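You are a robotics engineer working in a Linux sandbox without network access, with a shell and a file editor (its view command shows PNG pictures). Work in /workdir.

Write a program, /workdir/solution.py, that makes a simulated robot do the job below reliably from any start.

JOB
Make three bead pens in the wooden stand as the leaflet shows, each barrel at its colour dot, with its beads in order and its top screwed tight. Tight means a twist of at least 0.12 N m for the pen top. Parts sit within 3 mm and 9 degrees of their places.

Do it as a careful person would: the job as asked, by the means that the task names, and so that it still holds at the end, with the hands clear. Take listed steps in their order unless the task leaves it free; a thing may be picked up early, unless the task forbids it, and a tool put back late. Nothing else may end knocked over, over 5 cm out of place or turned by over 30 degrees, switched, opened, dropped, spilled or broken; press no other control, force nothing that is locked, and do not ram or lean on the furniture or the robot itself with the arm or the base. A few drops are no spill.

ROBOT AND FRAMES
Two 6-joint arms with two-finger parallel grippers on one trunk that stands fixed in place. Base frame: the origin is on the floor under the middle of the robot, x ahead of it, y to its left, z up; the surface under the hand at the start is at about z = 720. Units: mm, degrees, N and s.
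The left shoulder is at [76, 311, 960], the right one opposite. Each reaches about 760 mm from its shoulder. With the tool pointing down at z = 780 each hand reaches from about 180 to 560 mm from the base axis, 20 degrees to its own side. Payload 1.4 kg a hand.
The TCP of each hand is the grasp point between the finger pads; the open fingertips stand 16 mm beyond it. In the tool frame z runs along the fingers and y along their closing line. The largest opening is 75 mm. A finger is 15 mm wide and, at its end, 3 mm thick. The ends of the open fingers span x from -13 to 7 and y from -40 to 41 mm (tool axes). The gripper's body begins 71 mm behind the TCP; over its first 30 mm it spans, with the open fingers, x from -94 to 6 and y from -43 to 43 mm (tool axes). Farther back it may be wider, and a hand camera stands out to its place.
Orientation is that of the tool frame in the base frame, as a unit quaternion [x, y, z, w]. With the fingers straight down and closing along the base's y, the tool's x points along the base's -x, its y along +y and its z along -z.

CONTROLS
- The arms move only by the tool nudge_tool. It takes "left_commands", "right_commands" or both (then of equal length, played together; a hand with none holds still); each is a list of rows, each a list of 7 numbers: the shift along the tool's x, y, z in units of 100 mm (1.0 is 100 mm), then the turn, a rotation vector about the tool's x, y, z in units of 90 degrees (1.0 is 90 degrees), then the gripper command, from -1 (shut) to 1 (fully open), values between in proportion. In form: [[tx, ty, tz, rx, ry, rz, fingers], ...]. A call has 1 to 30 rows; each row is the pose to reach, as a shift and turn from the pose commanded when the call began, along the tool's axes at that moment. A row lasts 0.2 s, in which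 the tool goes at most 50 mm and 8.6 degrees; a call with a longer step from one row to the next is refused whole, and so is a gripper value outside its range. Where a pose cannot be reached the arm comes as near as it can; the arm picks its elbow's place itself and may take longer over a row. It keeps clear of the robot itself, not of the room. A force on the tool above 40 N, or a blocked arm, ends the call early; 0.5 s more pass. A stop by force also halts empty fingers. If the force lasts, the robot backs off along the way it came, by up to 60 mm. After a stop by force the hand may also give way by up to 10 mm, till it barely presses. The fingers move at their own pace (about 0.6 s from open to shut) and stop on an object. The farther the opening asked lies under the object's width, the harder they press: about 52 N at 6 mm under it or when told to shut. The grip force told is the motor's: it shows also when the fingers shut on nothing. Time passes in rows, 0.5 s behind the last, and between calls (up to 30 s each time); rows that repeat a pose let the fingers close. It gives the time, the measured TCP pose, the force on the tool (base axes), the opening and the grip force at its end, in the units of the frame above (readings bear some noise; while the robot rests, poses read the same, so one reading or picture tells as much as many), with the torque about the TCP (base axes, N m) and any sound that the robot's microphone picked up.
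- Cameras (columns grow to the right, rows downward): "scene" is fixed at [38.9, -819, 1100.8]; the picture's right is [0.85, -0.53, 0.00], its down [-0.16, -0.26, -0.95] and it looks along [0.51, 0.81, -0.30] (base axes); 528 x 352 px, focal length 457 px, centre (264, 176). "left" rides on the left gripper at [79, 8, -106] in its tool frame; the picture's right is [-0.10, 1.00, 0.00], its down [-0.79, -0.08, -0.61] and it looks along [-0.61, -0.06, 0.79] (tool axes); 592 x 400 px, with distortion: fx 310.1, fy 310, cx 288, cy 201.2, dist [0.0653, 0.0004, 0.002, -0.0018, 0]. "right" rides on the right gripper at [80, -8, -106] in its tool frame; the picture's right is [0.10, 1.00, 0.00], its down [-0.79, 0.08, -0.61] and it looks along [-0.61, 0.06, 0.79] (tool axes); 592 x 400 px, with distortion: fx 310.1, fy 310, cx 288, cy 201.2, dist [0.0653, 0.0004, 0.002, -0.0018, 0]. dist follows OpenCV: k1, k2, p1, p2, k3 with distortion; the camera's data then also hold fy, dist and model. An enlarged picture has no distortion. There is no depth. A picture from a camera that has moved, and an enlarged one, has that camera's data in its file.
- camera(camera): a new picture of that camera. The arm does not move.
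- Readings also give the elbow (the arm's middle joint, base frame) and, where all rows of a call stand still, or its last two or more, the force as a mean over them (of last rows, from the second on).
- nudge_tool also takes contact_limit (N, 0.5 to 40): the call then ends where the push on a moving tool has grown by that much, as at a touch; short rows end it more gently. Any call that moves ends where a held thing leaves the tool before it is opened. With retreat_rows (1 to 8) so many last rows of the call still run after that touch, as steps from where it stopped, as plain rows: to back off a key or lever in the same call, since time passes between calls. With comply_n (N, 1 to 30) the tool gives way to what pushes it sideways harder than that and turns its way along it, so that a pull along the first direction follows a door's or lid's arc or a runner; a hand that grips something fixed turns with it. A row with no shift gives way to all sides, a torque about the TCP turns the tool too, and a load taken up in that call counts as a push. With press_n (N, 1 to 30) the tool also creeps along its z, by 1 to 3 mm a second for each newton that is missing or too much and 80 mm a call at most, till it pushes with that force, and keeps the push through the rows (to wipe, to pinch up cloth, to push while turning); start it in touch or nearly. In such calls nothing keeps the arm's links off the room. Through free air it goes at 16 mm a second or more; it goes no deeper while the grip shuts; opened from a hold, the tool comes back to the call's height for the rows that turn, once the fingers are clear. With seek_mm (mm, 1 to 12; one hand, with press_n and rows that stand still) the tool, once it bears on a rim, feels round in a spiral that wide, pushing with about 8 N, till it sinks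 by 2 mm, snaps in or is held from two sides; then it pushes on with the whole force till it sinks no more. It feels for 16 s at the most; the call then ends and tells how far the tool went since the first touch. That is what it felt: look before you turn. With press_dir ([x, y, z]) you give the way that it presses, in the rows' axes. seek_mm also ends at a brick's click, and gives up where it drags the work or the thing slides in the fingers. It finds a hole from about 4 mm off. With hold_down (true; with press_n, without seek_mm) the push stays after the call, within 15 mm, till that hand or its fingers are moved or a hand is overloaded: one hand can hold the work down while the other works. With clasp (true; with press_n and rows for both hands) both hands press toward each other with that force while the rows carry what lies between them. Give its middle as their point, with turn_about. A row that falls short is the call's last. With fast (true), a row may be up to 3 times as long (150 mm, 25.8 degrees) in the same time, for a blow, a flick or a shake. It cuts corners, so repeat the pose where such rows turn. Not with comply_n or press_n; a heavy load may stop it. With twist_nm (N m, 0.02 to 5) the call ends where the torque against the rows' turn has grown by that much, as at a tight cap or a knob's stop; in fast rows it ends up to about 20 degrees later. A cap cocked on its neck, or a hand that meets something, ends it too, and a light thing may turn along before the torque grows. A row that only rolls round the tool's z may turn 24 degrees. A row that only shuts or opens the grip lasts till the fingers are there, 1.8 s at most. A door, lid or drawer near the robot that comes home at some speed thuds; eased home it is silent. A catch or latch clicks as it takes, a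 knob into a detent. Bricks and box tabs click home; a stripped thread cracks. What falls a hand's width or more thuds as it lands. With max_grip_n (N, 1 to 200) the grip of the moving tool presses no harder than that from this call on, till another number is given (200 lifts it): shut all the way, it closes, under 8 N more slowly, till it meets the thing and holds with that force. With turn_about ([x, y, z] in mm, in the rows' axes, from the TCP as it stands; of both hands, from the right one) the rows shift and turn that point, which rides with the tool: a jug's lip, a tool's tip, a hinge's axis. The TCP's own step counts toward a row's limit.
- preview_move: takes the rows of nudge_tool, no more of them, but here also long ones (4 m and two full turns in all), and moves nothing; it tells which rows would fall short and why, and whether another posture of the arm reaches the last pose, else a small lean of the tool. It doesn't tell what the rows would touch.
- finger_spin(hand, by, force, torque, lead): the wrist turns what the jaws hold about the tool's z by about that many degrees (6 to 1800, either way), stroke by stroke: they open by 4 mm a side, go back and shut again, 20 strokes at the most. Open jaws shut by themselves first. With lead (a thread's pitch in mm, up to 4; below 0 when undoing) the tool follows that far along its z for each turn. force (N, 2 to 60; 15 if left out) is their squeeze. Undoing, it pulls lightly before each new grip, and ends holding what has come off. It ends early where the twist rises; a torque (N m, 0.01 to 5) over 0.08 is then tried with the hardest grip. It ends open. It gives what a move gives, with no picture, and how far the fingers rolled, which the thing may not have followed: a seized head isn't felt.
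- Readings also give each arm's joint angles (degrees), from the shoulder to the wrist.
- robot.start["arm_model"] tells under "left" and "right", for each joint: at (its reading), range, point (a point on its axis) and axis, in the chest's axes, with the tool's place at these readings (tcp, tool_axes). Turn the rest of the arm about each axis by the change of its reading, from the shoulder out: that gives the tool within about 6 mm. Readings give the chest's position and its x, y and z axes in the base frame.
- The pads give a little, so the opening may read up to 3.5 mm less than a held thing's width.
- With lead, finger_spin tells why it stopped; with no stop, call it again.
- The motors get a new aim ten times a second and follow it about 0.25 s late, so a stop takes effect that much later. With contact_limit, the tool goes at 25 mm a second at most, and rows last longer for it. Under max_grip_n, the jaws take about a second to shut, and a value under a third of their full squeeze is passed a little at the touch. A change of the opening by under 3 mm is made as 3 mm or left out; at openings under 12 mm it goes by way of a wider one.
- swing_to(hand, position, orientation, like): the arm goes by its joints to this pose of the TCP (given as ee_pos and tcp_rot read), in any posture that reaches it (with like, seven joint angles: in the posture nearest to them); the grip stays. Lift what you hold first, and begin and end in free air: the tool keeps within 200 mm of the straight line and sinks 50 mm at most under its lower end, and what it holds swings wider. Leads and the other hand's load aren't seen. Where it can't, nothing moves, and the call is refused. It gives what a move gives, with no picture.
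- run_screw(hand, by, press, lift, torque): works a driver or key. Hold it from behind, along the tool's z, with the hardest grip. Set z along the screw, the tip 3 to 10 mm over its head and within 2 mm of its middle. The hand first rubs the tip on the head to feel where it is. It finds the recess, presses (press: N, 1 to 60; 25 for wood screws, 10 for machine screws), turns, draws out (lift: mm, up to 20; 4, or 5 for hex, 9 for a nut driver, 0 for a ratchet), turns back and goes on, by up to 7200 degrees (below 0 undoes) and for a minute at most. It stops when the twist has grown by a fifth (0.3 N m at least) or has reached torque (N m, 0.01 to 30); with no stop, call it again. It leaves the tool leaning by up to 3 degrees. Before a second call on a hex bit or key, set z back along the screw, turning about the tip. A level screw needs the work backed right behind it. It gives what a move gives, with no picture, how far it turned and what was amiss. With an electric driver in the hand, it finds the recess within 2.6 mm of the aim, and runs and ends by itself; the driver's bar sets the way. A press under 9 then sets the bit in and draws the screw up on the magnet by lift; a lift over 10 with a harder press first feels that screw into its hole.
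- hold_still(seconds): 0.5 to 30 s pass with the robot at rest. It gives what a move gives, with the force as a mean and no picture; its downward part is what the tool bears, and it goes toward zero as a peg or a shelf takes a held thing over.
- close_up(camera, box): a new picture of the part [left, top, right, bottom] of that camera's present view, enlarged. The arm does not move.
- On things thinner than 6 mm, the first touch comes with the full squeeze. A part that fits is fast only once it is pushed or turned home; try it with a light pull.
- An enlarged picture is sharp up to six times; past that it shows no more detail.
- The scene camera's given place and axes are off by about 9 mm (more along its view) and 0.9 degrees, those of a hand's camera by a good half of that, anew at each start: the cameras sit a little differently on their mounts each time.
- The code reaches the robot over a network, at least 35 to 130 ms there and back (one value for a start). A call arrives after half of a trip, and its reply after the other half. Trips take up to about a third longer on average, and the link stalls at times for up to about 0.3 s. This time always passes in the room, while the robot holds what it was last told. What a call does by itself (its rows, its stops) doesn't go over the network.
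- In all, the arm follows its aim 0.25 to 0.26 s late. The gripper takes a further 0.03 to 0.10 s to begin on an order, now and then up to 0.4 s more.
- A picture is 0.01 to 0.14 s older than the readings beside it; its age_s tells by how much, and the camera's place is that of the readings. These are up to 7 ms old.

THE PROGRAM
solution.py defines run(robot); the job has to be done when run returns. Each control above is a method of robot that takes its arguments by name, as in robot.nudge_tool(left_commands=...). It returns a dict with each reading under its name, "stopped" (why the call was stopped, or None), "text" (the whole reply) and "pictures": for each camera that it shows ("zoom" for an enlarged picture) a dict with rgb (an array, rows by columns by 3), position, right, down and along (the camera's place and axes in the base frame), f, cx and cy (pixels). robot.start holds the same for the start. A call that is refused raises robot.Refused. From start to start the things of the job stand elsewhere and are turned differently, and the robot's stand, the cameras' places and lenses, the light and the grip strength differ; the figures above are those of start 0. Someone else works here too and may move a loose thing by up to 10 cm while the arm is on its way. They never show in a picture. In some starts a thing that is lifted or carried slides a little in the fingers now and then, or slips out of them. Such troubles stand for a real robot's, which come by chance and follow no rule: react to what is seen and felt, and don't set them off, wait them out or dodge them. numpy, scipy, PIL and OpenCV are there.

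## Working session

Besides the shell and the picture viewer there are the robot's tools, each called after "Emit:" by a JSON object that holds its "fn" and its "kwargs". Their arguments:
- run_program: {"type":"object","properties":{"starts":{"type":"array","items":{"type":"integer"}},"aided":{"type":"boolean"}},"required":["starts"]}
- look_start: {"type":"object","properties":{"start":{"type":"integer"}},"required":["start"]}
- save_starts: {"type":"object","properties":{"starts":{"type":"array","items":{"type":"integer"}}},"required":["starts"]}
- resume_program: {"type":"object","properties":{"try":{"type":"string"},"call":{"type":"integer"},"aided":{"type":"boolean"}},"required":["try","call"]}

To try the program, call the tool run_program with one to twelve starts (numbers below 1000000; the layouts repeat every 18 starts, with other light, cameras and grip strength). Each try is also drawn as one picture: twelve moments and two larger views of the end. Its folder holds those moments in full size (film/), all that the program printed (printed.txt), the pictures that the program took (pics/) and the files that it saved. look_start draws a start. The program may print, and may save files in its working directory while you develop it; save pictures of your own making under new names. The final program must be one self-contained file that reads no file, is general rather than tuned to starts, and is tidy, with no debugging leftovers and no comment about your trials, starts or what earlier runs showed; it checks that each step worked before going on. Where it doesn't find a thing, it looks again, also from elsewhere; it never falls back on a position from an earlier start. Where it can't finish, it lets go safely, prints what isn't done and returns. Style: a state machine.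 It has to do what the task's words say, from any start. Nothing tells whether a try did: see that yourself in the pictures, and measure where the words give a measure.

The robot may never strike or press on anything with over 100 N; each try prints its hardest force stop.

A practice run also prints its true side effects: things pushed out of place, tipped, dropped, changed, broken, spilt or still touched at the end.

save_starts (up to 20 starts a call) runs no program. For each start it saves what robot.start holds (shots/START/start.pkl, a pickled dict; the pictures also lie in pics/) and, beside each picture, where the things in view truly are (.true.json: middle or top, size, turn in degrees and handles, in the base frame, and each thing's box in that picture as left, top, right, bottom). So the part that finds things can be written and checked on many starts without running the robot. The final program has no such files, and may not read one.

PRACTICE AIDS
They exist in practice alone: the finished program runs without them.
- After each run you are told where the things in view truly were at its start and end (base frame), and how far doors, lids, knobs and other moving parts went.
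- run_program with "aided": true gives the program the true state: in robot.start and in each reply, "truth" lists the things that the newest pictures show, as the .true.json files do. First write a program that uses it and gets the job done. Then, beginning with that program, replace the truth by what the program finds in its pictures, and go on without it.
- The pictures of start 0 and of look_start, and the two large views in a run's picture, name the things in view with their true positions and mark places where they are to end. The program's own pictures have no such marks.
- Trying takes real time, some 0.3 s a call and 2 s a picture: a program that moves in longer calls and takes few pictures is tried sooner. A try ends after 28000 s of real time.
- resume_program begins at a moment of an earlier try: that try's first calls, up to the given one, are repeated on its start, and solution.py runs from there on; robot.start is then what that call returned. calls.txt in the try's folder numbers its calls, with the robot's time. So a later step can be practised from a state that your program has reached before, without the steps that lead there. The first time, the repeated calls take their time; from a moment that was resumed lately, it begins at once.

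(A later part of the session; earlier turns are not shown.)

```bash
cd /workdir; cat src/20_view.py src/30_find.py src/40_calibrate.py
```

```text
# ---------------------------------------------------------------- pictures

class View:
    """A picture of a hand camera, placed in the room by that arm's present calibration."""

    def __init__(self, arm, q, picture):
        self.arm, self.q = arm, q
        self.rgb = np.asarray(picture["rgb"])
        self.f = picture["f"]
        self.centre = np.array([picture["cx"], picture["cy"]]) - 0.5
        self.size = np.array(self.rgb.shape[1::-1])
        self.place()

    def place(self):
        self.at, self.axes = self.arm.camera_pose(self.q)

    def project(self, points):
        local = (points - self.at) @ self.axes
        return self.centre + self.f * local[..., :2] / np.maximum(local[..., 2:], 1.0)

    def ray(self, pixels):
        flat = (np.asarray(pixels, float) - self.centre) / self.f
        return unit(np.concatenate([flat, np.ones_like(flat[..., :1])], -1) @ self.axes.T)

    def on_level(self, pixels, z):
        ray = self.ray(pixels)
        return self.at + ray * ((z - self.at[2]) / np.minimum(ray[..., 2:], -1e-3))

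    def planes(self, pixel):
        """The upright and the sloping plane through a pixel's ray, each as its normal and a point."""
        ray = self.ray(pixel)
        right = unit(np.cross(ray, UP))
        return [(right, self.at), (np.cross(right, ray), self.at)]

    def scale(self, point):
        """Pixels per mm at a point."""
        return self.f / np.maximum((point - self.at) @ self.axes[:, 2], 1.0)

    def shows(self, points, margin=0.0):
        """Whether points lie in the picture, with a margin in mm."""
        pixels, border = self.project(points), margin * self.scale(points)[..., None]
        return np.all((pixels >= border) & (pixels <= self.size - 1 - border), axis=-1)

    def warp(self, corner, across, down, shape):
        """The picture on a flat grid of the room, in units of the mat's colour."""
        lens = np.array([[self.f, 0, self.centre[0]], [0, self.f, self.centre[1]], [0, 0, 1]])
        grid = lens @ self.axes.T @ np.c_[across, down, corner - self.at]
        middle = corner + across * shape[0] / 2 + down * shape[1] / 2
        shrink = self.scale(middle) * np.linalg.norm(across)
        rgb = self.rgb.astype(np.float32)
        if shrink > 1.3:
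            rgb = cv2.GaussianBlur(rgb, (0, 0), 0.4 * shrink)
        flat = cv2.warpPerspective(rgb, grid, tuple(int(n) for n in shape),
                                   flags=cv2.INTER_LINEAR | cv2.WARP_INVERSE_MAP, borderMode=cv2.BORDER_REPLICATE)
        return flat / np.float32(self.arm.white)


class Plan:
    """A view laid onto a level plane of the room."""

    def __init__(self, view, z, detail, bounds=BENCH):
        self.view, self.detail = view, detail
        corners = view.on_level(np.array([[0, 0], [1, 0], [0, 1], [1, 1]]) * (view.size - 1), z)[:, :2]
        low, high = np.clip(corners.min(0), *bounds), np.clip(corners.max(0), *bounds)
        self.corner = np.r_[low, z]
        shape = np.maximum((high - low) * detail, 8)
        self.image = view.warp(self.corner, np.array([1, 0, 0]) / detail, np.array([0, 1, 0]) / detail, shape)

    def points(self, columns, rows):
        return self.corner + np.stack([columns, rows, np.zeros_like(rows)], -1) / self.detail

    def peaks(self, score, least, apart, margin):
        """The places of the score's peaks, the highest first."""
        size = 2 * int(apart * self.detail) + 1
        rows, columns = np.nonzero((score > least) & (score >= cv2.dilate(score, np.ones((size, size)))))
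        order = np.argsort(-score[rows, columns])
        points = self.points(columns[order], rows[order])
        return points[self.view.shows(points, margin)]


class Patch:
    """The part of a view round a point, seen square on, upright and at a fixed scale.

    Places in it are given in mm to the right of and above that point.
    """

    def __init__(self, view, point, half=(20.0, 20.0), detail=4.0):
        self.view, self.point, self.detail = view, point, detail
        self.distance = np.linalg.norm(point - view.at)
        self.along = (point - view.at) / self.distance
        self.right = unit(np.cross(self.along, UP))
        self.up = np.cross(self.right, self.along)
        self.middle = np.rint(np.array(half) * detail)
        self.image = view.warp(self.room(self.middle * [-1, 1] / detail), self.right / detail,
                               -self.up / detail, 2 * self.middle + 1)

    def room(self, places):
        return self.point + places[..., :1] * self.right + places[..., 1:] * self.up

    def flat(self, points):
        out = points - self.view.at
        return np.stack([out @ self.right, out @ self.up], -1) * (self.distance / (out @ self.along))[..., None]

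    def pixel(self, places):
        return self.view.project(self.room(places))

    def sample(self, places, image=None):
        image = self.image if image is None else image
        grid = np.float32(self.middle + places * [1, -1] * self.detail).reshape(1, -1, 2)
        values = cv2.remap(image, grid, None, cv2.INTER_LINEAR, borderMode=cv2.BORDER_REPLICATE)
        return values.reshape(places.shape[:-1] + image.shape[2:])

    def blurred(self, mm):
        return cv2.GaussianBlur(self.image, (0, 0), mm * self.detail)

    def shifted(self, image, places, reach):
        """For each place the square of the image round it."""
        span = int(reach * self.detail)
        padded = np.pad(image, [(span, span)] * 2 + [(0, 0)] * (image.ndim - 2), mode="edge")
        at = np.clip(np.rint(self.middle + places * [1, -1] * self.detail), 0, 2 * self.middle).astype(int)
        return np.array([padded[row:row + 2 * span + 1, column:column + 2 * span + 1] for column, row in at])

    def summit(self, score):
        """The shift at which a square of scores is highest, and that score."""
        at, best = summit(score)
        return (at - len(score) // 2) * [1, -1] / self.detail, best

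    @cached_property
    def slopes(self):
        """The structure tensor of the colours (right-right, right-up, up-up)."""
        down, across = np.gradient(self.blurred(1 / self.detail) * self.detail, axis=(0, 1))
        return np.stack([(across * across).mean(-1), -(across * down).mean(-1), (down * down).mean(-1)], -1)

    def hide(self, outline, margin=0.8):
        """Leaves the edges in and next to an outline out of all matching."""
        mask = np.zeros(self.image.shape[:2], np.uint8)
        corners = np.int32(np.rint(self.middle + outline * [1, -1] * self.detail))
        cv2.fillPoly(mask, [corners], 1)
        cv2.polylines(mask, [corners], True, 1, int(2 * margin * self.detail))
        self.slopes[mask > 0] = 0

    def edges(self, places, normals, reach, faint=0.04):
        """For each place and each shift, how clear an edge with that place's normal shows there."""
        xx, xy, yy = np.moveaxis(self.shifted(self.slopes, places, reach), -1, 0)
        nx, ny = np.float32(normals).T[:, :, None, None]
        square = nx * nx * xx + 2 * nx * ny * xy + ny * ny * yy
        strength = np.sqrt(xx + yy)
        return np.clip(3 * square / (xx + yy + 1e-9) - 2, 0, 1) * strength / (strength + faint)

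    def match(self, places, normals, reach):
        """The shift at which an outline lies best on the edges, and the share of it that does."""
        return self.summit(self.edges(places, normals, reach).mean(0))


def summit(score):
    """Column and row of the highest score, between the pixels, and that score."""
    row, column = np.unravel_index(score.argmax(), score.shape)
    near = np.pad(score, 1, mode="reflect")[row:row + 3, column:column + 3]
    fine = [(a - c) / min(2 * (a - 2 * b + c), -1e-9) for a, b, c in (near[1], near[:, 1])]
    return np.array([column, row]) + fine, score[row, column]


def moved(planes, shift):
    return [(normal, at + shift) for normal, at in planes]


def meeting(planes, guess, leeway=(8.0, 8.0, 8.0)):
    """The point that lies best on the planes, and near the guess where they leave it free."""
    normals = np.array([normal for normal, _ in planes])
    misses = np.array([normal @ (at - guess) for normal, at in planes])
    return guess + np.linalg.solve(normals.T @ normals + np.diag((0.3 / np.array(leeway)) ** 2), normals.T @ misses)


def rim(places, count=56):
    """Evenly spaced points on the convex outline of places, and their outward normals."""
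    hull = cv2.convexHull(np.float32(places))[:, 0].astype(float)
    hull = np.vstack([hull, hull[:1]])
    run = np.r_[0, np.cumsum(np.linalg.norm(np.diff(hull, axis=0), axis=1))]

    def walk(lead):
        stops = (np.arange(count) + lead) % count * run[-1] / count
        return np.c_[np.interp(stops, run, hull[:, 0]), np.interp(stops, run, hull[:, 1])]

    return walk(0), unit(walk(0.4) - walk(-0.4)) @ np.array([[0, -1], [1, 0]])

# ---------------------------------------------------------------- finding things in a view

@dataclass
class Seen:
    """A thing in a view: anchor is the point of it that shows at pixel."""
    kind: str
    view: View
    pixel: np.ndarray
    anchor: np.ndarray
    score: float
    axis: np.ndarray = None


def mat_colour(views):
    pixels = np.vstack([view.rgb[::4, ::4].reshape(-1, 3) for view in views]).astype(float)
    plain = (pixels.min(1) > 0.72 * pixels.max(1)) & (pixels.max(1) > 70)
    return np.median(pixels[plain], 0)


def colour_gap(colours, reference):
    """How unlike two colours are, with little weight on their brightness."""
    gap = np.log(colours + 0.15) - np.log(np.asarray(reference) + 0.15)
    shade = gap.mean(-1, keepdims=True)
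    return np.linalg.norm(gap - 0.72 * shade, axis=-1)


def likeness(colours, reference):
    """1 where the hue and depth of a colour are the reference's, 0 for greys and other hues."""
    tint, wanted = (np.log(c + 0.15) - np.log(c + 0.15).mean(-1, keepdims=True)
                    for c in (colours, np.float32(reference)))
    share = tint @ wanted / (wanted @ wanted)
    stray = np.linalg.norm(tint - share[..., None] * wanted, axis=-1) / np.linalg.norm(wanted)
    return np.clip(share - 0.8 * stray, 0, 0.7) / 0.7


def dark_spots(view, z, radius, least):
    """Places on a level where a dark disc of this radius has a brighter ring all round it."""
    plan = Plan(view, z, 4 / radius)
    light = np.log(cv2.GaussianBlur(plan.image.max(-1), (0, 0), 1.5) + 0.06)
    ring = np.zeros((15, 15), np.uint8)
    cv2.circle(ring, (7, 7), 7, 1)
    return plan.peaks(cv2.erode(light, ring) - light, least, 2 * radius, 1.8 * radius)


def lumps(view):
    """Places on the mat where something small and compact shows."""
    plan = Plan(view, MAT_Z + 7, 1.5)
    down, across = np.gradient(cv2.GaussianBlur(plan.image, (0, 0), 0.8), axis=(0, 1))
    xx, xy, yy = (cv2.GaussianBlur((a * b).mean(-1), (0, 0), 7) for a, b in
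                  ((across, across), (across, down), (down, down)))
    return plan.peaks(np.sqrt(np.abs((xx + yy) / 2 - np.hypot((xx - yy) / 2, xy))), 0.008, 8, 6)


def hole_in(patch, mouth, radius, reach):
    """Where a dark upright hole near mouth shows in the patch, and how much darker than its rim it is."""
    def ring(size):
        return patch.flat(mouth + circle(size * radius, count=20))

    light = patch.blurred(radius / 8).max(-1)
    inner, outer = (patch.shifted(np.sqrt(light), ring(size), reach).mean(0) for size in (0.75, 1.3))
    shift, _ = patch.summit(outer - inner)
    dark, bright = (patch.sample(ring(size) + shift, light) + 0.06 for size in (0.5, 1.7))
    return patch.flat(mouth) + shift, np.log(np.quantile(bright, 0.1) / np.median(dark))


def fit_outline(patch, centre, shape, reach, axis=UP):
    """The shift, the score and the facing at which a part's outline fits best."""
    facings = np.arange(0, 60, 10) if shape is FACETED and abs(axis[2]) > 0.9 else [heading(axis)]
    return max((patch.match(*rim(patch.flat(centre + shape.hull(facing) @ frame(axis).T)), reach) + (facing,)
                for facing in facings), key=lambda fit: fit[1])


def body_colour(patch, place, radius):
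    return np.median(patch.sample(place + np.vstack([circle(k * radius)[:, :2] for k in (0.4, 0.6, 0.8)])), 0)


def upright_bead(view, mouth):
    """The bead whose hole shows near mouth, or None."""
    patch = Patch(view, mouth, (20, 22))
    place, depth = hole_in(patch, mouth, BORE, 1.5)
    if depth < 0.5:
        return None
    pixel, best = patch.pixel(place), None
    colour = body_colour(patch, place + patch.flat(mouth - 5 * UP), 6.5)
    for kind, (shape, reference) in KINDS.items():
        gap = colour_gap(colour, reference)
        if gap < 0.45 and shape is not CAP:
            anchor = view.on_level(pixel, MAT_Z + shape.height / 2 + shape.mouth)
            score = fit_outline(patch, anchor - shape.mouth * UP, shape, 0.75)[1] - 0.35 * gap
            if best is None or score > best.score:
                best = Seen(kind, view, pixel, anchor, score, UP)
    return best if best and best.score > 0.3 and view.shows(best.anchor - 4 * UP, 6) else None


def upright_beads(view):
    beads = (upright_bead(view, mouth) for mouth in dark_spots(view, MAT_Z + 12, BORE, 0.25)[:25])
    return [bead for bead in beads if bead]


def part_near(view, kind, centre, reach):
    """A part of this kind that lies any way up, by its outline and its colour; or None."""
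    shape, reference = KINDS[kind]
    patch = Patch(view, centre, (14 + reach, 15 + reach))
    if shape in (ROUND, FACETED):
        shift, score = patch.match(*rim(circle(7.8)[:, :2]), reach)
    else:
        shift, score, _ = fit_outline(patch, centre, shape, reach)
    if score < 0.25 or colour_gap(body_colour(patch, shift, 0.4 * shape.width), reference) > 0.4:
        return None
    if shape is CAP:
        light = patch.sample(shift + np.vstack([circle(r)[:, :2] for r in (1.5, 3, 4.5)])).mean(-1)
        if light.std() < 0.12 * light.mean():
            return None
        fits = [fit_outline(patch, centre, CAP, reach, lying)[:2] for lying in level(np.arange(0, 180, 15))]
        shift, score = max(fits + [(shift, score)], key=lambda fit: fit[1])
    if score < 0.33 or not view.shows(patch.room(shift), 8):
        return None
    return Seen(kind, view, patch.pixel(shift), view.on_level(patch.pixel(shift), centre[2]), score)


def likely_places(view, kind):
    """Where a view shows a blob of a kind's colour or, for the grey kinds, any lump."""
    reference = KINDS[kind][1]
    if np.ptp(reference) < 0.2:
        return lumps(view)
    plan = Plan(view, MAT_Z + 7, 1.0)
    like = likeness(plan.image, reference)
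    return plan.peaks(cv2.GaussianBlur(like, (0, 0), 3) - cv2.GaussianBlur(like, (0, 0), 12), 0.25, 8, 6)


def resting_axis(sightings, shape):
    """The axis of a part in close views, toward its upper or closed end, and how well its outline then fits."""
    slopes = {ROUND: (35, 46, 57, 68, 79, 90), FACETED: (51, 90)}.get(shape, (90,))
    axes = [UP, -UP] + [turn(UP, yaw) @ turn((0, 1, 0), slope) @ UP for slope in slopes for yaw in range(0, 360, 10)]
    outlines, holes = np.zeros((2, len(axes)))
    for seen in sightings:
        patch = Patch(seen.view, seen.anchor, detail=6.0)
        light = patch.blurred(0.25).max(-1) + 0.06
        for k, axis in enumerate(axes):
            shift, score, _ = fit_outline(patch, seen.anchor, shape, 1.5, axis)
            outlines[k] += score / len(sightings)
            for end in (-1,) if shape is CAP else (-1, 1):
                rings = (seen.anchor + circle(size * BORE, end * shape.mouth) @ frame(axis).T for size in (0.5, 1.6))
                inner, outer = (patch.sample(patch.flat(ring) + shift, light) for ring in rings)
                hole = np.clip(np.log(np.quantile(outer, 0.2) / np.median(inner)), 0, 0.8) - 0.2
                holes[k] += hole * np.clip(-3 * end * axis @ patch.along - 0.5, 0, 1) / len(sightings)
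    best = np.argmax(outlines + holes / (1 if shape is ROUND else 3))
    dbg('  axis', np.round(axes[best], 2).tolist(), outlines[best], holes[best], outlines[:2])
    return axes[best] if shape is CAP or axes[best][2] > -0.5 else UP, outlines[best]


def likest(colour, kinds, most):
    """The kind that has this colour, or None."""
    gap, kind = min((colour_gap(colour, KINDS[kind][1]), kind) for kind in kinds)
    return kind if gap < most else None


def sockets(view):
    """The holes of the stand, each named after the colour of its dot."""
    found = []
    for mouth in dark_spots(view, STAND_TOP_Z - 1, SOCKET_RADIUS, 0.6)[:8]:
        patch = Patch(view, mouth, (30, 45))
        place, depth = hole_in(patch, mouth, SOCKET_RADIUS, 2.5)
        wood = patch.sample(place + patch.flat(mouth + circle(13.0)))
        if depth < 0.7 or np.quantile(colour_gap(wood, (1.0, 0.72, 0.42)), 0.8) > 0.3:
            continue
        pixel = patch.pixel(place)
        anchor = view.on_level(pixel, STAND_TOP_Z - 1)
        dot = anchor + DOT_FROM_SOCKET + np.linspace(-14, 14, 15)[:, None] * UP
        colours = patch.sample(patch.flat(dot))
        colour = np.median(colours[np.argsort(colours[:, 2] / colours.sum(1))[-5:]], 0)
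        kind = likest(colour * 0.9 / colour.max(), LEAFLET, 0.5)
        if kind and view.shows(dot[7], 5):
            found.append(Seen(kind + " socket", view, pixel, anchor, depth))
    return found


def barrel_near(view, kind, end, reach, axis=-UP, leans=(0,)):
    """The end of a barrel's coloured part, which runs from there along axis; or None."""
    patch = Patch(view, end, (36 + reach, 36 + reach) if len(leans) > 1 else (12 + reach, 34 + reach))
    like, best = likeness(patch.blurred(0.15), KINDS[kind][1]), (0.25, None, None)
    for lean in leans:
        way = turn(patch.along, lean) @ axis
        side = unit(np.cross(patch.along, way))
        arc = np.radians(np.linspace(-55, 55, 10))[:, None]
        outward = np.vstack([np.repeat([side, -side], 12, 0), np.sin(arc) * side + np.cos(arc) * np.cross(side, way)
                             * -np.sign(np.cross(side, way) @ patch.along)])
        lengths = np.r_[np.tile(np.linspace(2, 32, 12), 2), np.zeros(10)]
        places = patch.flat(end + BARREL_RADIUS * outward + lengths[:, None] * way)
        normals = unit(patch.flat(end + np.vstack([outward[:24], np.tile(-way, (10, 1))])))
        inner, outer = (patch.shifted(like, places + k * normals, reach) for k in (-0.9, 0.9))
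        shift, step = patch.summit((inner - outer).mean(0))
        body = patch.sample(patch.flat(end + np.arange(8, 32, 3)[:, None] * way) + shift, like)
        if step > best[0] and np.median(body) > 0.5:
            best = step, patch.pixel(shift), way
    step, pixel, way = best
    if way is None or not view.shows(end, 8):
        return None
    return Seen(kind + " barrel", view, pixel, view.on_level(pixel, end[2]), step, way)


def barrels_near(view, neck):
    """The upright barrels that have their necks level with this one and within 150 mm of it."""
    plan = Plan(view, neck[2], 1.0, neck[:2] + [[-150], [150]])
    levels = [view.warp(plan.corner - down * UP, *np.eye(3)[:2], plan.image.shape[1::-1])
              for down in (-12, 6, 14, 22, 30, 38)]
    found = []
    for kind in LEAFLET:
        like = [likeness(image, KINDS[kind][1]) for image in levels]
        score = cv2.GaussianBlur(np.min(like[1:], 0) - like[0], (0, 0), 1.5)
        barrels = [barrel_near(view, kind, point, 8) for point in plan.peaks(score, 0.3, 20, 8)[:3]]
        found += sorted(filter(None, barrels), key=lambda seen: seen.score)[-1:]
    return found


def fingertip(view, side, width):
    """One fingertip against a light ground; its anchor is in the tool's frame."""
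    detail = 6
    tip = FINGERTIP * [1, side, 1] + [0, side * width / 2, 0]
    p, rot = view.arm.true_pose(view.q)
    corner, outward, back = p + rot @ (tip + [0, -20 * side, 26]), side * rot[:, 1] / detail, -rot[:, 2] / detail
    light = view.warp(corner, outward, back, (40 * detail, 52 * detail)).max(-1)
    ground = cv2.dilate(cv2.GaussianBlur(light, (0, 0), 2), np.ones((15, 15)))
    dark = np.clip((0.85 - light / np.maximum(ground, 0.5)) / 0.55, 0, 1)
    _, labels = cv2.connectedComponents(np.uint8(dark > 0.5))
    dark *= cv2.dilate(np.uint8(np.isin(labels, labels[-1]) & (labels > 0)), np.ones((7, 7)))
    y, z = np.meshgrid(np.arange(-30, 31) / detail, np.arange(-24, 31) / detail)
    wedge = np.clip(0.5 + 2.5 * np.minimum.reduce([z, 1.4 + 0.28 * z - y, 1.4 + 0.12 * z + y]), 0, 1)
    misfit = cv2.matchTemplate(dark, np.float32(wedge), cv2.TM_SQDIFF) / wedge.sum()
    (column, row), score = summit(-misfit)
    if score < -0.25:
        return None
    return Seen("tip", view, view.project(corner + (column + 30) * outward + (row + 24) * back), tip, 1 + score)


def rod_near(view, tip, length, reach, end=True):
    """The tip of an upright rod of which so much is bare, or None. Without its end in view only sideways."""
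    patch = Patch(view, tip, (6 + reach, length + 8), detail=7.0)
    drop, best = -patch.flat(tip - length * UP)[1], (0, None)
    for lean in np.arange(-0.06, 0.061, 0.02) if length > 12 else [0.0]:
        def sides(heights):
            places = np.array([(lean * h + side * ROD_RADIUS, h) for h in heights for side in (-1, 1)])
            return patch.edges(places, np.tile([1, 0], (len(places), 1)), reach, 0.08).reshape(len(heights), 2, -1)

        score = sides(np.linspace(-drop, -1.5, 12)).mean(0).prod(0) ** 0.5
        side = int(np.sqrt(len(score)))
        if end:
            dome = level(np.arange(30, 151, 20))[:, :2]
            cap = patch.edges(dome * [1.3, 1.5] - [0, 1.4], dome, reach, 0.08).mean(0).ravel()
            score = 0.7 * score + 0.3 * cap - 0.25 * sides(np.linspace(0.6, 2.4, 4)).mean((0, 1))
        else:
            score = score - np.repeat(np.abs(np.arange(side) - side // 2), side)
        shift, score = patch.summit(score.reshape(side, side))
        best = max(best, (score, shift), key=lambda fit: fit[0])
    return Seen("rod", view, patch.pixel(best[1]), tip, best[0]) if best[0] > 0.3 else None


def finger_near(patch, p, rot, width, reach):
    """The shift and score at which the other hand's nearer finger fits best, and its outline there."""
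    side = np.sign((patch.view.at - p) @ rot[:, 1])
    skin = finger_points(width)
    skin = skin[(skin[:, 1] * side > 0) & (skin[:, 2] > -15)]
    outline, normals = rim(patch.flat(p + skin @ rot.T), 120)
    end = np.linalg.norm(outline - patch.flat(p + rot @ [0, side * width / 2, 16]), axis=1) < 17
    light = np.log(patch.blurred(0.2).max(-1) + 0.1)
    inner, outer = (patch.shifted(light, outline[end] + k * normals[end], reach) for k in (-0.45, 0.45))
    deep = patch.shifted(light, outline[end] - 2 * normals[end], reach)
    shift, score = patch.summit((np.tanh(outer - inner) * np.clip(-2 * deep - 0.4, 0, 1)).mean(0))
    return shift, score, outline + shift

# ---------------------------------------------------------------- calibration

@dataclass(eq=False)
class Mark:
    """A point that stands still in the room, at a height known to within leeway."""
    at: np.ndarray
    leeway: float
    z: float = field(init=False)

    def __post_init__(self):
        self.at, self.z = np.array(self.at), self.at[2]


class Calibration:
    """Fits the errors of both arms and the places of marks to all that the cameras saw."""

    def __init__(self, arms):
        self.arms = arms
        self.sightings = []
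        self.spans = []

    def add(self, seen, mark=None, noise=0.4):
        """Notes a sighting of a mark or, without one, of a point of the camera's own hand."""
        view = seen.view
        slope = (seen.pixel - view.centre) / view.f
        self.sightings.append((view.arm, view.q, slope, mark, seen.anchor, noise))

    def solve(self, rounds=4):
        marks = list(dict.fromkeys(s[3] for s in self.sightings if s[3] is not None))
        count = len(Arm.USUAL_ERRORS)
        first = count * len(self.arms)
        prior = np.r_[np.tile(Arm.USUAL_ERRORS, len(self.arms)), np.ravel([(*m.at[:2], m.z) for m in marks])]
        spread = np.r_[np.tile(Arm.ERROR_SPREAD, len(self.arms)), np.ravel([(100, 100, m.leeway) for m in marks])]
        x = np.r_[np.ravel([arm.errors for arm in self.arms]), np.ravel([m.at for m in marks])]
        for _ in range(rounds):
            firmness = 1 / (spread ** 2 + (prior - x) ** 2 / 6)
            normal, pull = np.diag(firmness), (prior - x) * firmness
            self.misses = []
            for k, arm in enumerate(self.arms):
                own = [s for s in self.sightings if s[0] is arm]
                if own:
                    columns = np.array([first + 3 * marks.index(s[3]) if s[3] else -1 for s in own])
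                    miss, jac = self.linearise(arm, own, x, slice(k * count, (k + 1) * count), columns)
                    weight = np.repeat(1 / (1 + (miss ** 2).sum(1) / 4), 2)
                    normal += jac.T @ (jac * weight[:, None])
                    pull -= jac.T @ (miss.ravel() * weight)
                    self.misses.append(miss)
            for a, b, length in self.spans:
                i, j = (first + 3 * marks.index(mark) for mark in (a, b))
                between, row = x[j:j + 3] - x[i:i + 3], np.zeros(len(x))
                row[i:i + 3], row[j:j + 3] = -unit(between), unit(between)
                normal += np.outer(row, row) / 0.1 ** 2
                pull += row * (length - np.linalg.norm(between)) / 0.1 ** 2
            x = x + np.linalg.solve(normal, pull)
        for k, arm in enumerate(self.arms):
            arm.errors = x[k * count:(k + 1) * count]
        for mark, at in zip(marks, x[first:].reshape(-1, 3)):
            mark.at = at

    @staticmethod
    def linearise(arm, sightings, x, errors, columns):
        """The misses of one arm's sightings, in units of their noise, and how they change with x."""
        _, q, slopes, _, anchors, noise = (np.array(column) for column in zip(*sightings))
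        fixed = columns >= 0
        spots = x[columns[:, None] + np.arange(3)]

        def misses(values, shift=0.0):
            p, rot = arm.true_pose(q, values)
            at, axes = arm.camera_pose(q, values)
            points = np.where(fixed[:, None], spots + shift, p + np.einsum("nij,nj->ni", rot, anchors))
            local = np.einsum("ni,nij->nj", points - at, axes)
            return (local[:, :2] - slopes * local[:, 2:]) / (noise * np.sqrt(1 + (slopes ** 2).sum(1)))[:, None]

        miss = misses(x[errors])
        jac = np.zeros(miss.shape + x.shape)
        for k, step in enumerate(np.eye(len(x[errors])) * 1e-3):
            jac[:, :, errors.start + k] = (misses(x[errors] + step) - miss) * 1e3
        for k, step in enumerate(np.eye(3)):
            jac[fixed, :, columns[fixed] + k] = (misses(x[errors], step) - miss)[fixed]
        return miss, jac.reshape(-1, len(x))
```

```bash
cd /workdir; cat src/50_room.py src/55_grips.py
```

```text
# ---------------------------------------------------------------- the room and ways through it

@dataclass(eq=False)
class Part:
    """A loose bead, top or barrel. Its mark lies rise above its middle; axis is None while unknown."""
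    kind: str
    mark: Mark
    rise: float = 0.0
    axis: np.ndarray = None
    facing: float = 0.0

    @property
    def centre(self):
        return self.mark.at - self.rise * UP

    @property
    def shape(self):
        return KINDS[self.kind][0]

    @property
    def upright(self):
        return self.axis is not None and self.axis[2] > 0.98

    @property
    def rest(self):
        """How far its middle is above what it lies on."""
        if self.axis is None:
            return self.shape.height / 2
        return -(self.shape.hull(self.facing) @ frame(self.axis).T)[:, 2].min()

    def suits(self, yaw):
        """Whether a hand with this heading would close squarely on it."""
        return self.shape is not FACETED or not self.upright or abs(wrap(yaw - self.facing - 30, 60)) < 13


@dataclass(eq=False)
class Pen:
    """A place in the stand and what has been built there."""
    colour: str
    socket: Mark
    seated: bool = False
    layers: int = 0
    tight: bool = False

    @property
    def neck(self):
        return self.socket.at * [1, 1, 0] + (SOCKET_FLOOR_Z + BARREL_LENGTH - COLLAR) * UP

    @property
    def tip(self):
        return self.neck + (COLLAR + ROD_LENGTH) * UP

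    @property
    def waist(self):
        return self.socket.at * [1, 1, 0] + HOLD_Z * UP

    @property
    def crown(self):
        """The middle of its top."""
        return self.filled(4) + (CAP.height / 2 + 0.5) * UP

    @property
    def beads(self):
        return LEAFLET[self.colour][:min(self.layers, 4)]

    def filled(self, count):
        """The point of the rod up to which its first beads reach."""
        return self.neck + (COLLAR + sum(KINDS[kind][0].height for kind in LEAFLET[self.colour][:count])) * UP


def finger_points(opening):
    """Points on the skin of both fingers, in the tool's frame."""
    return np.array([(x, side * (opening / 2 + y), z) for z, front, thickness in FINGER
                     for x in np.linspace(FINGERTIP[0], front, 3 + int(-front / 14))
                     for side in (-1, 1) for y in (0, thickness / 2, thickness)])


def hand_balls():
    """Balls (x, y, z, radius) that fill the gripper's body, its motor and its camera."""
    body = [(x, y, -86, 17) for x in (-8, -32, -56, -80) for y in (-28, 0, 28)]
    motor = [(-44, 0, z, 33) for z in (-120, -140, -160)]
    bracket = [(x, 0, -141 + x / 14, 8) for x in (0, 15, 30, 45, 60)]
    camera = [(x, y, z, 8) for x, z in ((86, -114), (94, -124), (75, -122), (83, -133)) for y in (-13, 0, 13)]
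    return np.array(body + motor + bracket + camera, float)


def body(arm, q, opening, load=()):
    """Centres and radii of balls that stand for an arm at joint angles q, with what it carries."""
    p, rot, _, joints = arm.chain.links(q + arm.bend(q))
    fingers = finger_points(opening)
    balls = np.vstack([np.c_[fingers, np.zeros(len(fingers))], hand_balls(), *load])
    share = np.linspace(0, 1, 5)[:, None]
    links = [joints[..., None, k, :] * (1 - share) + joints[..., None, k + 1, :] * share for k in (2, 3)]
    centres = np.concatenate([p[..., None, :] + balls[:, :3] @ rot.swapaxes(-1, -2), *links], -2)
    return centres, np.r_[balls[:, 3], np.full(10, 45.0)]


def apart(still, moving):
    """The gap between each ball of the moving body and the still one."""
    (their_centres, their_radii), (centres, radii) = still, moving
    return np.min([cKDTree(their_centres[their_radii == r]).query(centres, distance_upper_bound=150)[0] - r
                   for r in np.unique(their_radii)], 0) - radii


def box_distance(points, low, high):
    out = np.maximum(low - points, points - high)
    return np.linalg.norm(np.maximum(out, 0), axis=-1) + np.minimum(out.max(-1), 0)


class Room:
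    """What is known to stand where, and which poses and paths keep clear of it."""

    def __init__(self, arms):
        self.arms = arms
        self.pens, self.parts, self.barrels = [], [], []
        self.origin, self.axes = np.array([520.0, 0.0, 0.0]), np.eye(3)

    def other(self, arm):
        return self.arms[arm is self.arms[0]]

    def align(self):
        """Takes the board's place from the sockets."""
        at = np.array(sorted((pen.socket.at for pen in self.pens), key=lambda p: p[1]))
        self.origin, self.axes = at.mean(0) * [1, 1, 0], turn(UP, heading(at[-1] - at[0]) - 90)

    def on_board(self, points):
        return self.origin + np.asarray(points, float) @ self.axes.T

    def local(self, points):
        return (points - self.origin) @ self.axes

    def off_mat(self, points):
        """How far points are outside the mat's edge; below zero within."""
        return box_distance(self.local(points)[..., :2], *MAT[:, :2])

    def floor(self, points):
        return np.where(self.off_mat(points) < 0, MAT_Z, TABLE_Z)

    def gaps(self, points, ignore=()):
        """The distance of points from the nearest thing on the table."""
        posts = [(part.centre, 0, 9.5) for part in self.parts if part not in ignore]
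        for barrel in self.barrels:
            if barrel not in ignore:
                posts += [(barrel.mark.at - 75 * UP, 75, 5), (barrel.mark.at, COLLAR + ROD_LENGTH, 2)]
        for pen in self.pens:
            if pen.seated and pen not in ignore:
                posts += [(pen.neck - 50 * UP, 50, 5), (pen.neck + 10 * UP, 54, 9.5 if pen.layers else 2)]
        posts += [(pin, 4, 1.5) for pin in self.on_board(PINS)]
        local = self.local(points)
        gaps = box_distance(points, *PLATE)
        for low, high in FIXTURES:
            gaps = np.minimum(gaps, box_distance(local, low, high))
        for foot, height, radius in posts:
            gaps = np.minimum(gaps, box_distance(points, foot, foot + height * UP) - radius)
        return gaps

    def clearance(self, arm, q, opening, ignore=(), load=(), hands_gap=20.0):
        """How far an arm at q keeps from everything; fingertips count as 6 mm off the mat when on it."""
        centres, radii = body(arm, q, opening, load)
        local = self.local(centres)
        floor = np.minimum(box_distance(local, *MAT), box_distance(local, *TABLE)) + 6 * (radii == 0)
        other = self.other(arm)
        gaps = np.minimum(self.gaps(centres, ignore), floor) - radii
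        if np.isfinite(hands_gap):
            gaps = np.minimum(gaps, apart(body(other, other.q, other.width), (centres, radii)) - hands_gap)
        return gaps.min(-1)

    @staticmethod
    def postures(arm, p, rot):
        """Joint angles for tool poses, and a cost that is endless out of reach and grows near limits."""
        q, miss = arm.joints_for(p, rot)
        limits = arm.chain.limits + np.outer(np.arange(6) == 2, [16, -18])
        room = np.minimum(q - limits[:, 0], limits[:, 1] - q).min(-1)
        return q, np.where((miss < 0.5) & (room > 4), np.maximum(1 - room / 24, 0) ** 2 * 3, np.inf)

    def way_to(self, arm, p, yaw, tilt, ignore=(), load=(), hands_gap=20.0):
        """A joint path to a pose: the lowest that keeps clear, or else the one that keeps clearest."""
        here, axes = arm.pose()
        ends = [(here, *yaw_and_tilt(axes)), (p, yaw, tilt)]
        best = None
        for height, back in [(0, 0)] + list(itertools.product((810, 870, 930, 980), (0, 50, 110))):
            stops = []
            for at, its_yaw, its_tilt in ends:
                if at[2] < height - 10:
                    top = at * [1, 1, 0] + height * UP - back * unit((at - arm.chain.base) * [1, 1, 0])
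                    stops.append((top, its_yaw, its_tilt))
            if height and not stops:
                continue
            path, miss = arm.route(stops + ends[1:])
            if miss.max() > 1 or path[:, 2].max() > 160:
                continue
            whole = np.vstack([arm.q, path])
            gaps = self.clearance(arm, whole, max(arm.width, arm.opening), ignore, load, hands_gap)
            steps = np.linalg.norm(np.diff(arm.chain.pose(whole)[0], axis=0), axis=1)
            gone = np.r_[0, np.cumsum(steps)]
            need = np.minimum(28, np.minimum(gaps[0] + 0.2 * gone, gaps[-1] + 0.2 * (gone[-1] - gone)) - 4)
            spare = (gaps - need).min()
            if spare >= 0:
                return path
            if gaps[1:-1].min(initial=99) > 4 and (best is None or spare > best[0]):
                best = spare, path
        if best is None:
            raise Trouble("no clear way for the %s arm" % arm.side)
        return best[1]

    def viewpoints(self, arm, target, yaw, tilt, distance, ignore=(), sway=(40, 20, 70)):
        """Tool poses (position, yaw, tilt) that show the target, those nearest to the wish first."""
        steps = np.array(list(itertools.product(*(np.linspace(-1, 1, n) for n in (9, 7, 5)))))
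        yaws, tilts, distances = (steps * sway + [yaw, tilt, distance]).T
        rot = attitude(yaws, tilts)
        eye = target - distances[:, None] * (rot @ arm.mount_axes @ unit(np.array([0, -0.33, 1])))
        p = eye - rot @ arm.mount_at
        q, cost = self.postures(arm, p, rot)
        cost = cost + (steps ** 2) @ [3, 1.5, 1]
        if any(isinstance(thing, Pen) for thing in ignore):
            cost[np.abs(unit((eye - target) * [1, 1, 0]) @ self.axes[:, 0]) < 0.24] += 4
        for k in np.argsort(cost)[:np.isfinite(cost).sum()]:
            sight = target + np.linspace(25, distances[k], 40)[:, None] * unit(eye[k] - target)
            if self.gaps(sight, ignore).min() > 4 and self.clearance(arm, q[k], arm.opening) > 25:
                yield p[k], yaws[k], tilts[k]

# ---------------------------------------------------------------- choosing how to hold things

# The cost of putting a part down once more on its way.
DETOUR = 25.0


@dataclass
class Grip:
    """A way to take a part: the tool's pose on it, and the tilt and heading at which it is let go."""
    arm: Arm
    p: np.ndarray
    yaw: float
    tilt: float
    cost: float
    last_tilt: float = 0.0
    last_yaw: float = 0.0
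    direct: bool = True

    @property
    def rot(self):
        return attitude(self.yaw, self.tilt)


def jaws_for(shape):
    return shape.width + 10


def pinch_points(rise, tilts):
    """For each tilt the point between the pads, rise above their lowest corner, that is safest to aim at."""
    sin, cos = np.sin(np.radians(tilts)), np.cos(np.radians(tilts))
    inset = np.minimum(1.5 + (rise - 1.5 * (sin + cos)) / (2 * np.maximum(sin, 0.01)), 6.0)
    depth = (rise - (inset - TIP_WIDTH * (sin < 0)) * sin) / cos
    return HEEL - np.stack([inset, 0 * inset, depth], -1)


def pinch_poses(room, part, yaws, tilts):
    """Where the TCP goes to pinch a part low down, and how deep in the pads the part then sits."""
    rot, shifts = attitude(yaws, tilts), np.array([0, -3, -6, 3, 6])[:, None]
    p = part.centre - (rot @ pinch_points(part.rest, tilts)[..., None])[..., 0] + shifts[..., None] * level(yaws)
    tips = p[..., None, :] + finger_points(jaws_for(part.shape))[:58] @ rot.swapaxes(-1, -2)
    p[..., 2] += np.maximum((np.where(room.off_mat(tips) < 2, MAT_Z, TABLE_Z) - tips[..., 2]).max(-1), 0)
    inset, _, depth = np.moveaxis(HEEL - np.einsum("kni,nij->knj", part.centre - p, rot), -1, 0)
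    depth = np.minimum.reduce([depth, inset, (TIP_WIDTH - inset + depth) / np.sqrt(2)])
    best = (np.minimum(depth, 4) - 0.2 * np.abs(shifts)).argmax(0), np.arange(len(yaws))
    return p[best], depth[best] + 4 * (part.shape is CAP and part.upright)


def grips(room, arm, part, tilts, yaws=None):
    """The ways in which an arm can take a part, with their costs."""
    azimuth = heading(part.centre - arm.chain.base)
    if yaws is None and part.shape is FACETED:
        yaws = (part.facing + 30 + np.add.outer(np.arange(0, 360, 60), [-7, 0, 7])).ravel()
    elif yaws is None:
        yaws = azimuth + np.arange(-110, 111, 10)
    yaws, tilts = (grid.ravel() for grid in np.meshgrid(yaws, tilts))
    p, depth = pinch_poses(room, part, yaws, tilts)
    q, cost = room.postures(arm, np.array([p, p + 45 * UP]), attitude(yaws, tilts))
    cost = cost.mean(0) + (wrap(yaws - azimuth) / 50) ** 2 + np.where(depth > 1, np.maximum(3.2 - depth, 0) * 4, np.inf)
    usable = np.flatnonzero(np.isfinite(cost))
    if len(usable) == 0:
        return []
    gaps = room.clearance(arm, q[:, usable], jaws_for(part.shape), [part], hands_gap=-np.inf).min(0)
    return [Grip(arm, p[k], yaws[k], tilts[k], cost[k] + max(6 - gap, 0) ** 2 / 3, tilts[k])
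            for k, gap in zip(usable, gaps) if gap > 0]


def stretch(q):
    """A cost for postures in which the arm is too straight to be moved finely."""
    return (np.maximum(STRETCHED - q[..., 2], 0) / 12) ** 2


def threading_yaws(room, arm, pen, tilts):
    """For each tilt the best heading of an arm at a pen's rod, and its cost."""
    swings = np.arange(-40, 41, 10)
    yaws = heading(pen.tip - arm.chain.base) + swings
    rot = attitude(*np.meshgrid(yaws, tilts))
    p = pen.tip + np.array([35, -8])[:, None, None, None] * UP - rot @ [2, 0, 12]
    q, cost = room.postures(arm, p, rot)
    cost = cost.max(0) + stretch(q[1]) + ((swings + 10 * arm.sign) / 25) ** 2
    return {tilt: (yaws[row.argmin()], row.min()) for tilt, row in zip(tilts, cost)}


def best_grip(room, part, pen):
    """The best way to take an upright part and bring it to a pen with the same hand, or None."""
    tilts, found = np.arange(0, 46, 5), []
    for arm in room.arms:
        at_rod = threading_yaws(room, arm, pen, tilts)
        for grip in grips(room, arm, part, tilts):
            grip.cost += at_rod[grip.tilt][1] + ((grip.tilt - 20) / 20) ** 2
            found.append(grip)
    return min((grip for grip in found if np.isfinite(grip.cost)), key=lambda grip: grip.cost, default=None)


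def moving_grip(room, part):
    """The best way to take a part that is to be put down elsewhere and, if it can be, stood up; or None."""
    found, tilts = [], np.arange(-35, 51, 5)
    if part.axis[2] < -0.9:
        ways = [(None, 70.0)]
    elif part.upright:
        ways = [(None, 0.0)]
    else:
        ends = [part.axis] if part.shape is CAP else [part.axis, -part.axis]
        ways = [([heading(sense * end)], sense * np.degrees(np.arccos(end[2]))) for end in ends for sense in (1, -1)]
    for arm, (yaws, slope) in itertools.product(room.arms, ways):
        for grip in grips(room, arm, part, tilts, yaws):
            grip.last_tilt, grip.direct = np.clip(grip.tilt + slope, -25, 50), False
            short = abs(grip.tilt + slope - grip.last_tilt) / (24 if part.shape is CAP else 16)
            if short > 1:
                grip.last_tilt, grip.cost = grip.tilt, grip.cost + 40
            else:
                grip.cost += 5 * short ** 2
            grip.cost += DETOUR + ((grip.tilt - 15) / 30) ** 2 + ((grip.last_tilt - 15) / 25) ** 2
            found.append(grip)
    return min(found, key=lambda grip: grip.cost, default=None)


def plan_grip(room, part, pen):
    """How to take a bead or top: straight to a pen if that goes well, or else to move it first; or None."""
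    grip = part.upright and best_grip(room, part, pen)
    return grip if grip and grip.cost < DETOUR else moving_grip(room, part)


def free_spot(room, held, pen):
    """A place on the mat and a heading for putting a held part down, from where it can best go on to a pen."""
    arm, found = held.arm, []
    spots = room.on_board([(x, y, MAT_Z) for x in range(-135, 96, 23) for y in range(-180, 391, 30)])
    spots = spots[room.gaps(spots + 7 * UP) > 24]
    swings = np.arange(-90, 91, 15)
    yaws = heading(spots - arm.chain.base)[:, None] + swings
    rot = attitude(yaws, held.last_tilt)
    p = spots[:, None] + 8 * UP - rot @ held.centre
    q, cost = room.postures(arm, np.array([p, p + 45 * UP]), rot)
    cost = cost.sum(0) + stretch(q[0]) + np.linalg.norm(spots - pen.socket.at, axis=1)[:, None] / 100 + (swings / 60) ** 2
    while np.isfinite(cost).any() and len(found) < 20:
        row, column = at = np.unravel_index(cost.argmin(), cost.shape)
        if room.clearance(arm, q[0][at], 30, hands_gap=-np.inf) > 4.5:
            axis = rot[at] @ held.axis
            stands = axis[2] > 0.85 or (axis[2] < -0.85 and held.part.shape is not CAP)
            grip = plan_grip(room, Part(held.part.kind, Mark(spots[row] + 7 * UP, 1), 0, UP if stands else axis), pen)
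            found.append((cost[at] + (grip.cost if grip else 200), spots[row], yaws[at]))
            if grip and grip.cost < 4:
                break
            cost[np.outer(np.linalg.norm(spots - spots[row], axis=1) < 70, np.abs(swings - swings[column]) < 35)] = np.inf
        cost[at] = np.inf
    if not found:
        raise Trouble("no place to put the %s part down" % held.part.kind)
    dbg('  spots', len(found), min(f[0] for f in found))
    return min(found, key=lambda choice: choice[0])[1:]


def barrel_grip(room, barrel, pen):
    """The best way to take an upright barrel under its neck and bring it to its socket, or None."""
    found, tilts = [], np.arange(35, 61, 5)
    for arm in room.arms:
        ends = []
        for neck, rise in ((barrel.mark.at, 0), (pen.neck, 15)):
            p, swings = neck - (BARREL_GRIP - rise) * UP, np.arange(-40, 41, 10)
            yaws = heading(p - arm.chain.base) + swings
            q, cost = room.postures(arm, np.array([p, p + 45 * UP])[:, None, None], attitude(*np.meshgrid(yaws, tilts)))
            gaps = room.clearance(arm, q[0], 32, [barrel], hands_gap=-np.inf)
            ends.append((yaws, cost.sum(0) + stretch(q[0]) + np.maximum(14 - gaps, 0) + (swings / 25) ** 2))
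        for row, tilt in enumerate(tilts):
            cost = sum(cost[row].min() for _, cost in ends) + abs(tilt - 48) / 10
            yaw, last_yaw = (yaws[cost[row].argmin()] for yaws, cost in ends)
            found.append(Grip(arm, barrel.mark.at - BARREL_GRIP * UP, yaw, tilt, cost, tilt, last_yaw))
    return min((grip for grip in found if np.isfinite(grip.cost)), key=lambda grip: grip.cost, default=None)


@dataclass
class Stance:
    """How one hand holds a barrel still while the other turns the top from one heading to another."""
    holder: Arm
    yaw: float
    turner: Arm
    tilt: float
    first: float
    last: float

    @property
    def point(self):
        return pinch_points(TURN_RISE, self.tilt)


def stances(room, pen):
    """The ways to screw a pen's top, the best first."""
    found = []
    for holder in room.arms:
        turner = room.other(holder)
        yaws = -holder.sign * np.arange(-30, 101, 10.0)
        rot = attitude(yaws, HOLD_TILT)
        q, cost = room.postures(holder, pen.waist - rot @ HOLD_POINT, rot)
        gaps = room.clearance(holder, q, 24, [pen], hands_gap=-np.inf)
        cost = cost + stretch(q) + np.where(gaps > 3, np.maximum(8 - gaps, 0), np.inf)
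        sweep, tilts = np.arange(-130, 131, 10.0), np.arange(0, 61, 5.0)
        rot = attitude(*np.meshgrid(sweep, tilts))
        reach = (rot @ pinch_points(TURN_RISE, tilts)[:, None, :, None])[..., 0]
        turning, strain = room.postures(turner, pen.crown - reach, rot)
        strain += stretch(turning) + np.maximum(14 - room.clearance(turner, turning, 22, [pen], hands_gap=-np.inf), 0)
        usable = strain < 12
        for k in np.flatnonzero(np.isfinite(cost)):
            gaps = np.full(strain.shape, -np.inf)
            gaps[usable] = apart(body(holder, q[k], 10), body(turner, turning[usable], 22)).min(-1)
            costs = strain + (np.maximum(12 - gaps, 0) / 3) ** 2 + cost[k] + tilts[:, None] / 30
            for count in range(4, 11):
                total = np.lib.stride_tricks.sliding_window_view(costs, count, 1).max(-1) - 4 * np.log((count - 1) / 9)
                row, column = np.unravel_index(total.argmin(), total.shape)
                found.append((total[row, column], Stance(holder, yaws[k], turner, tilts[row],
                                                         sweep[column + count - 1], sweep[column])))
    dbg('merit', min(m for m, _ in found))
    return [stance for total, stance in sorted(found, key=lambda pair: pair[0]) if total < 30]
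```

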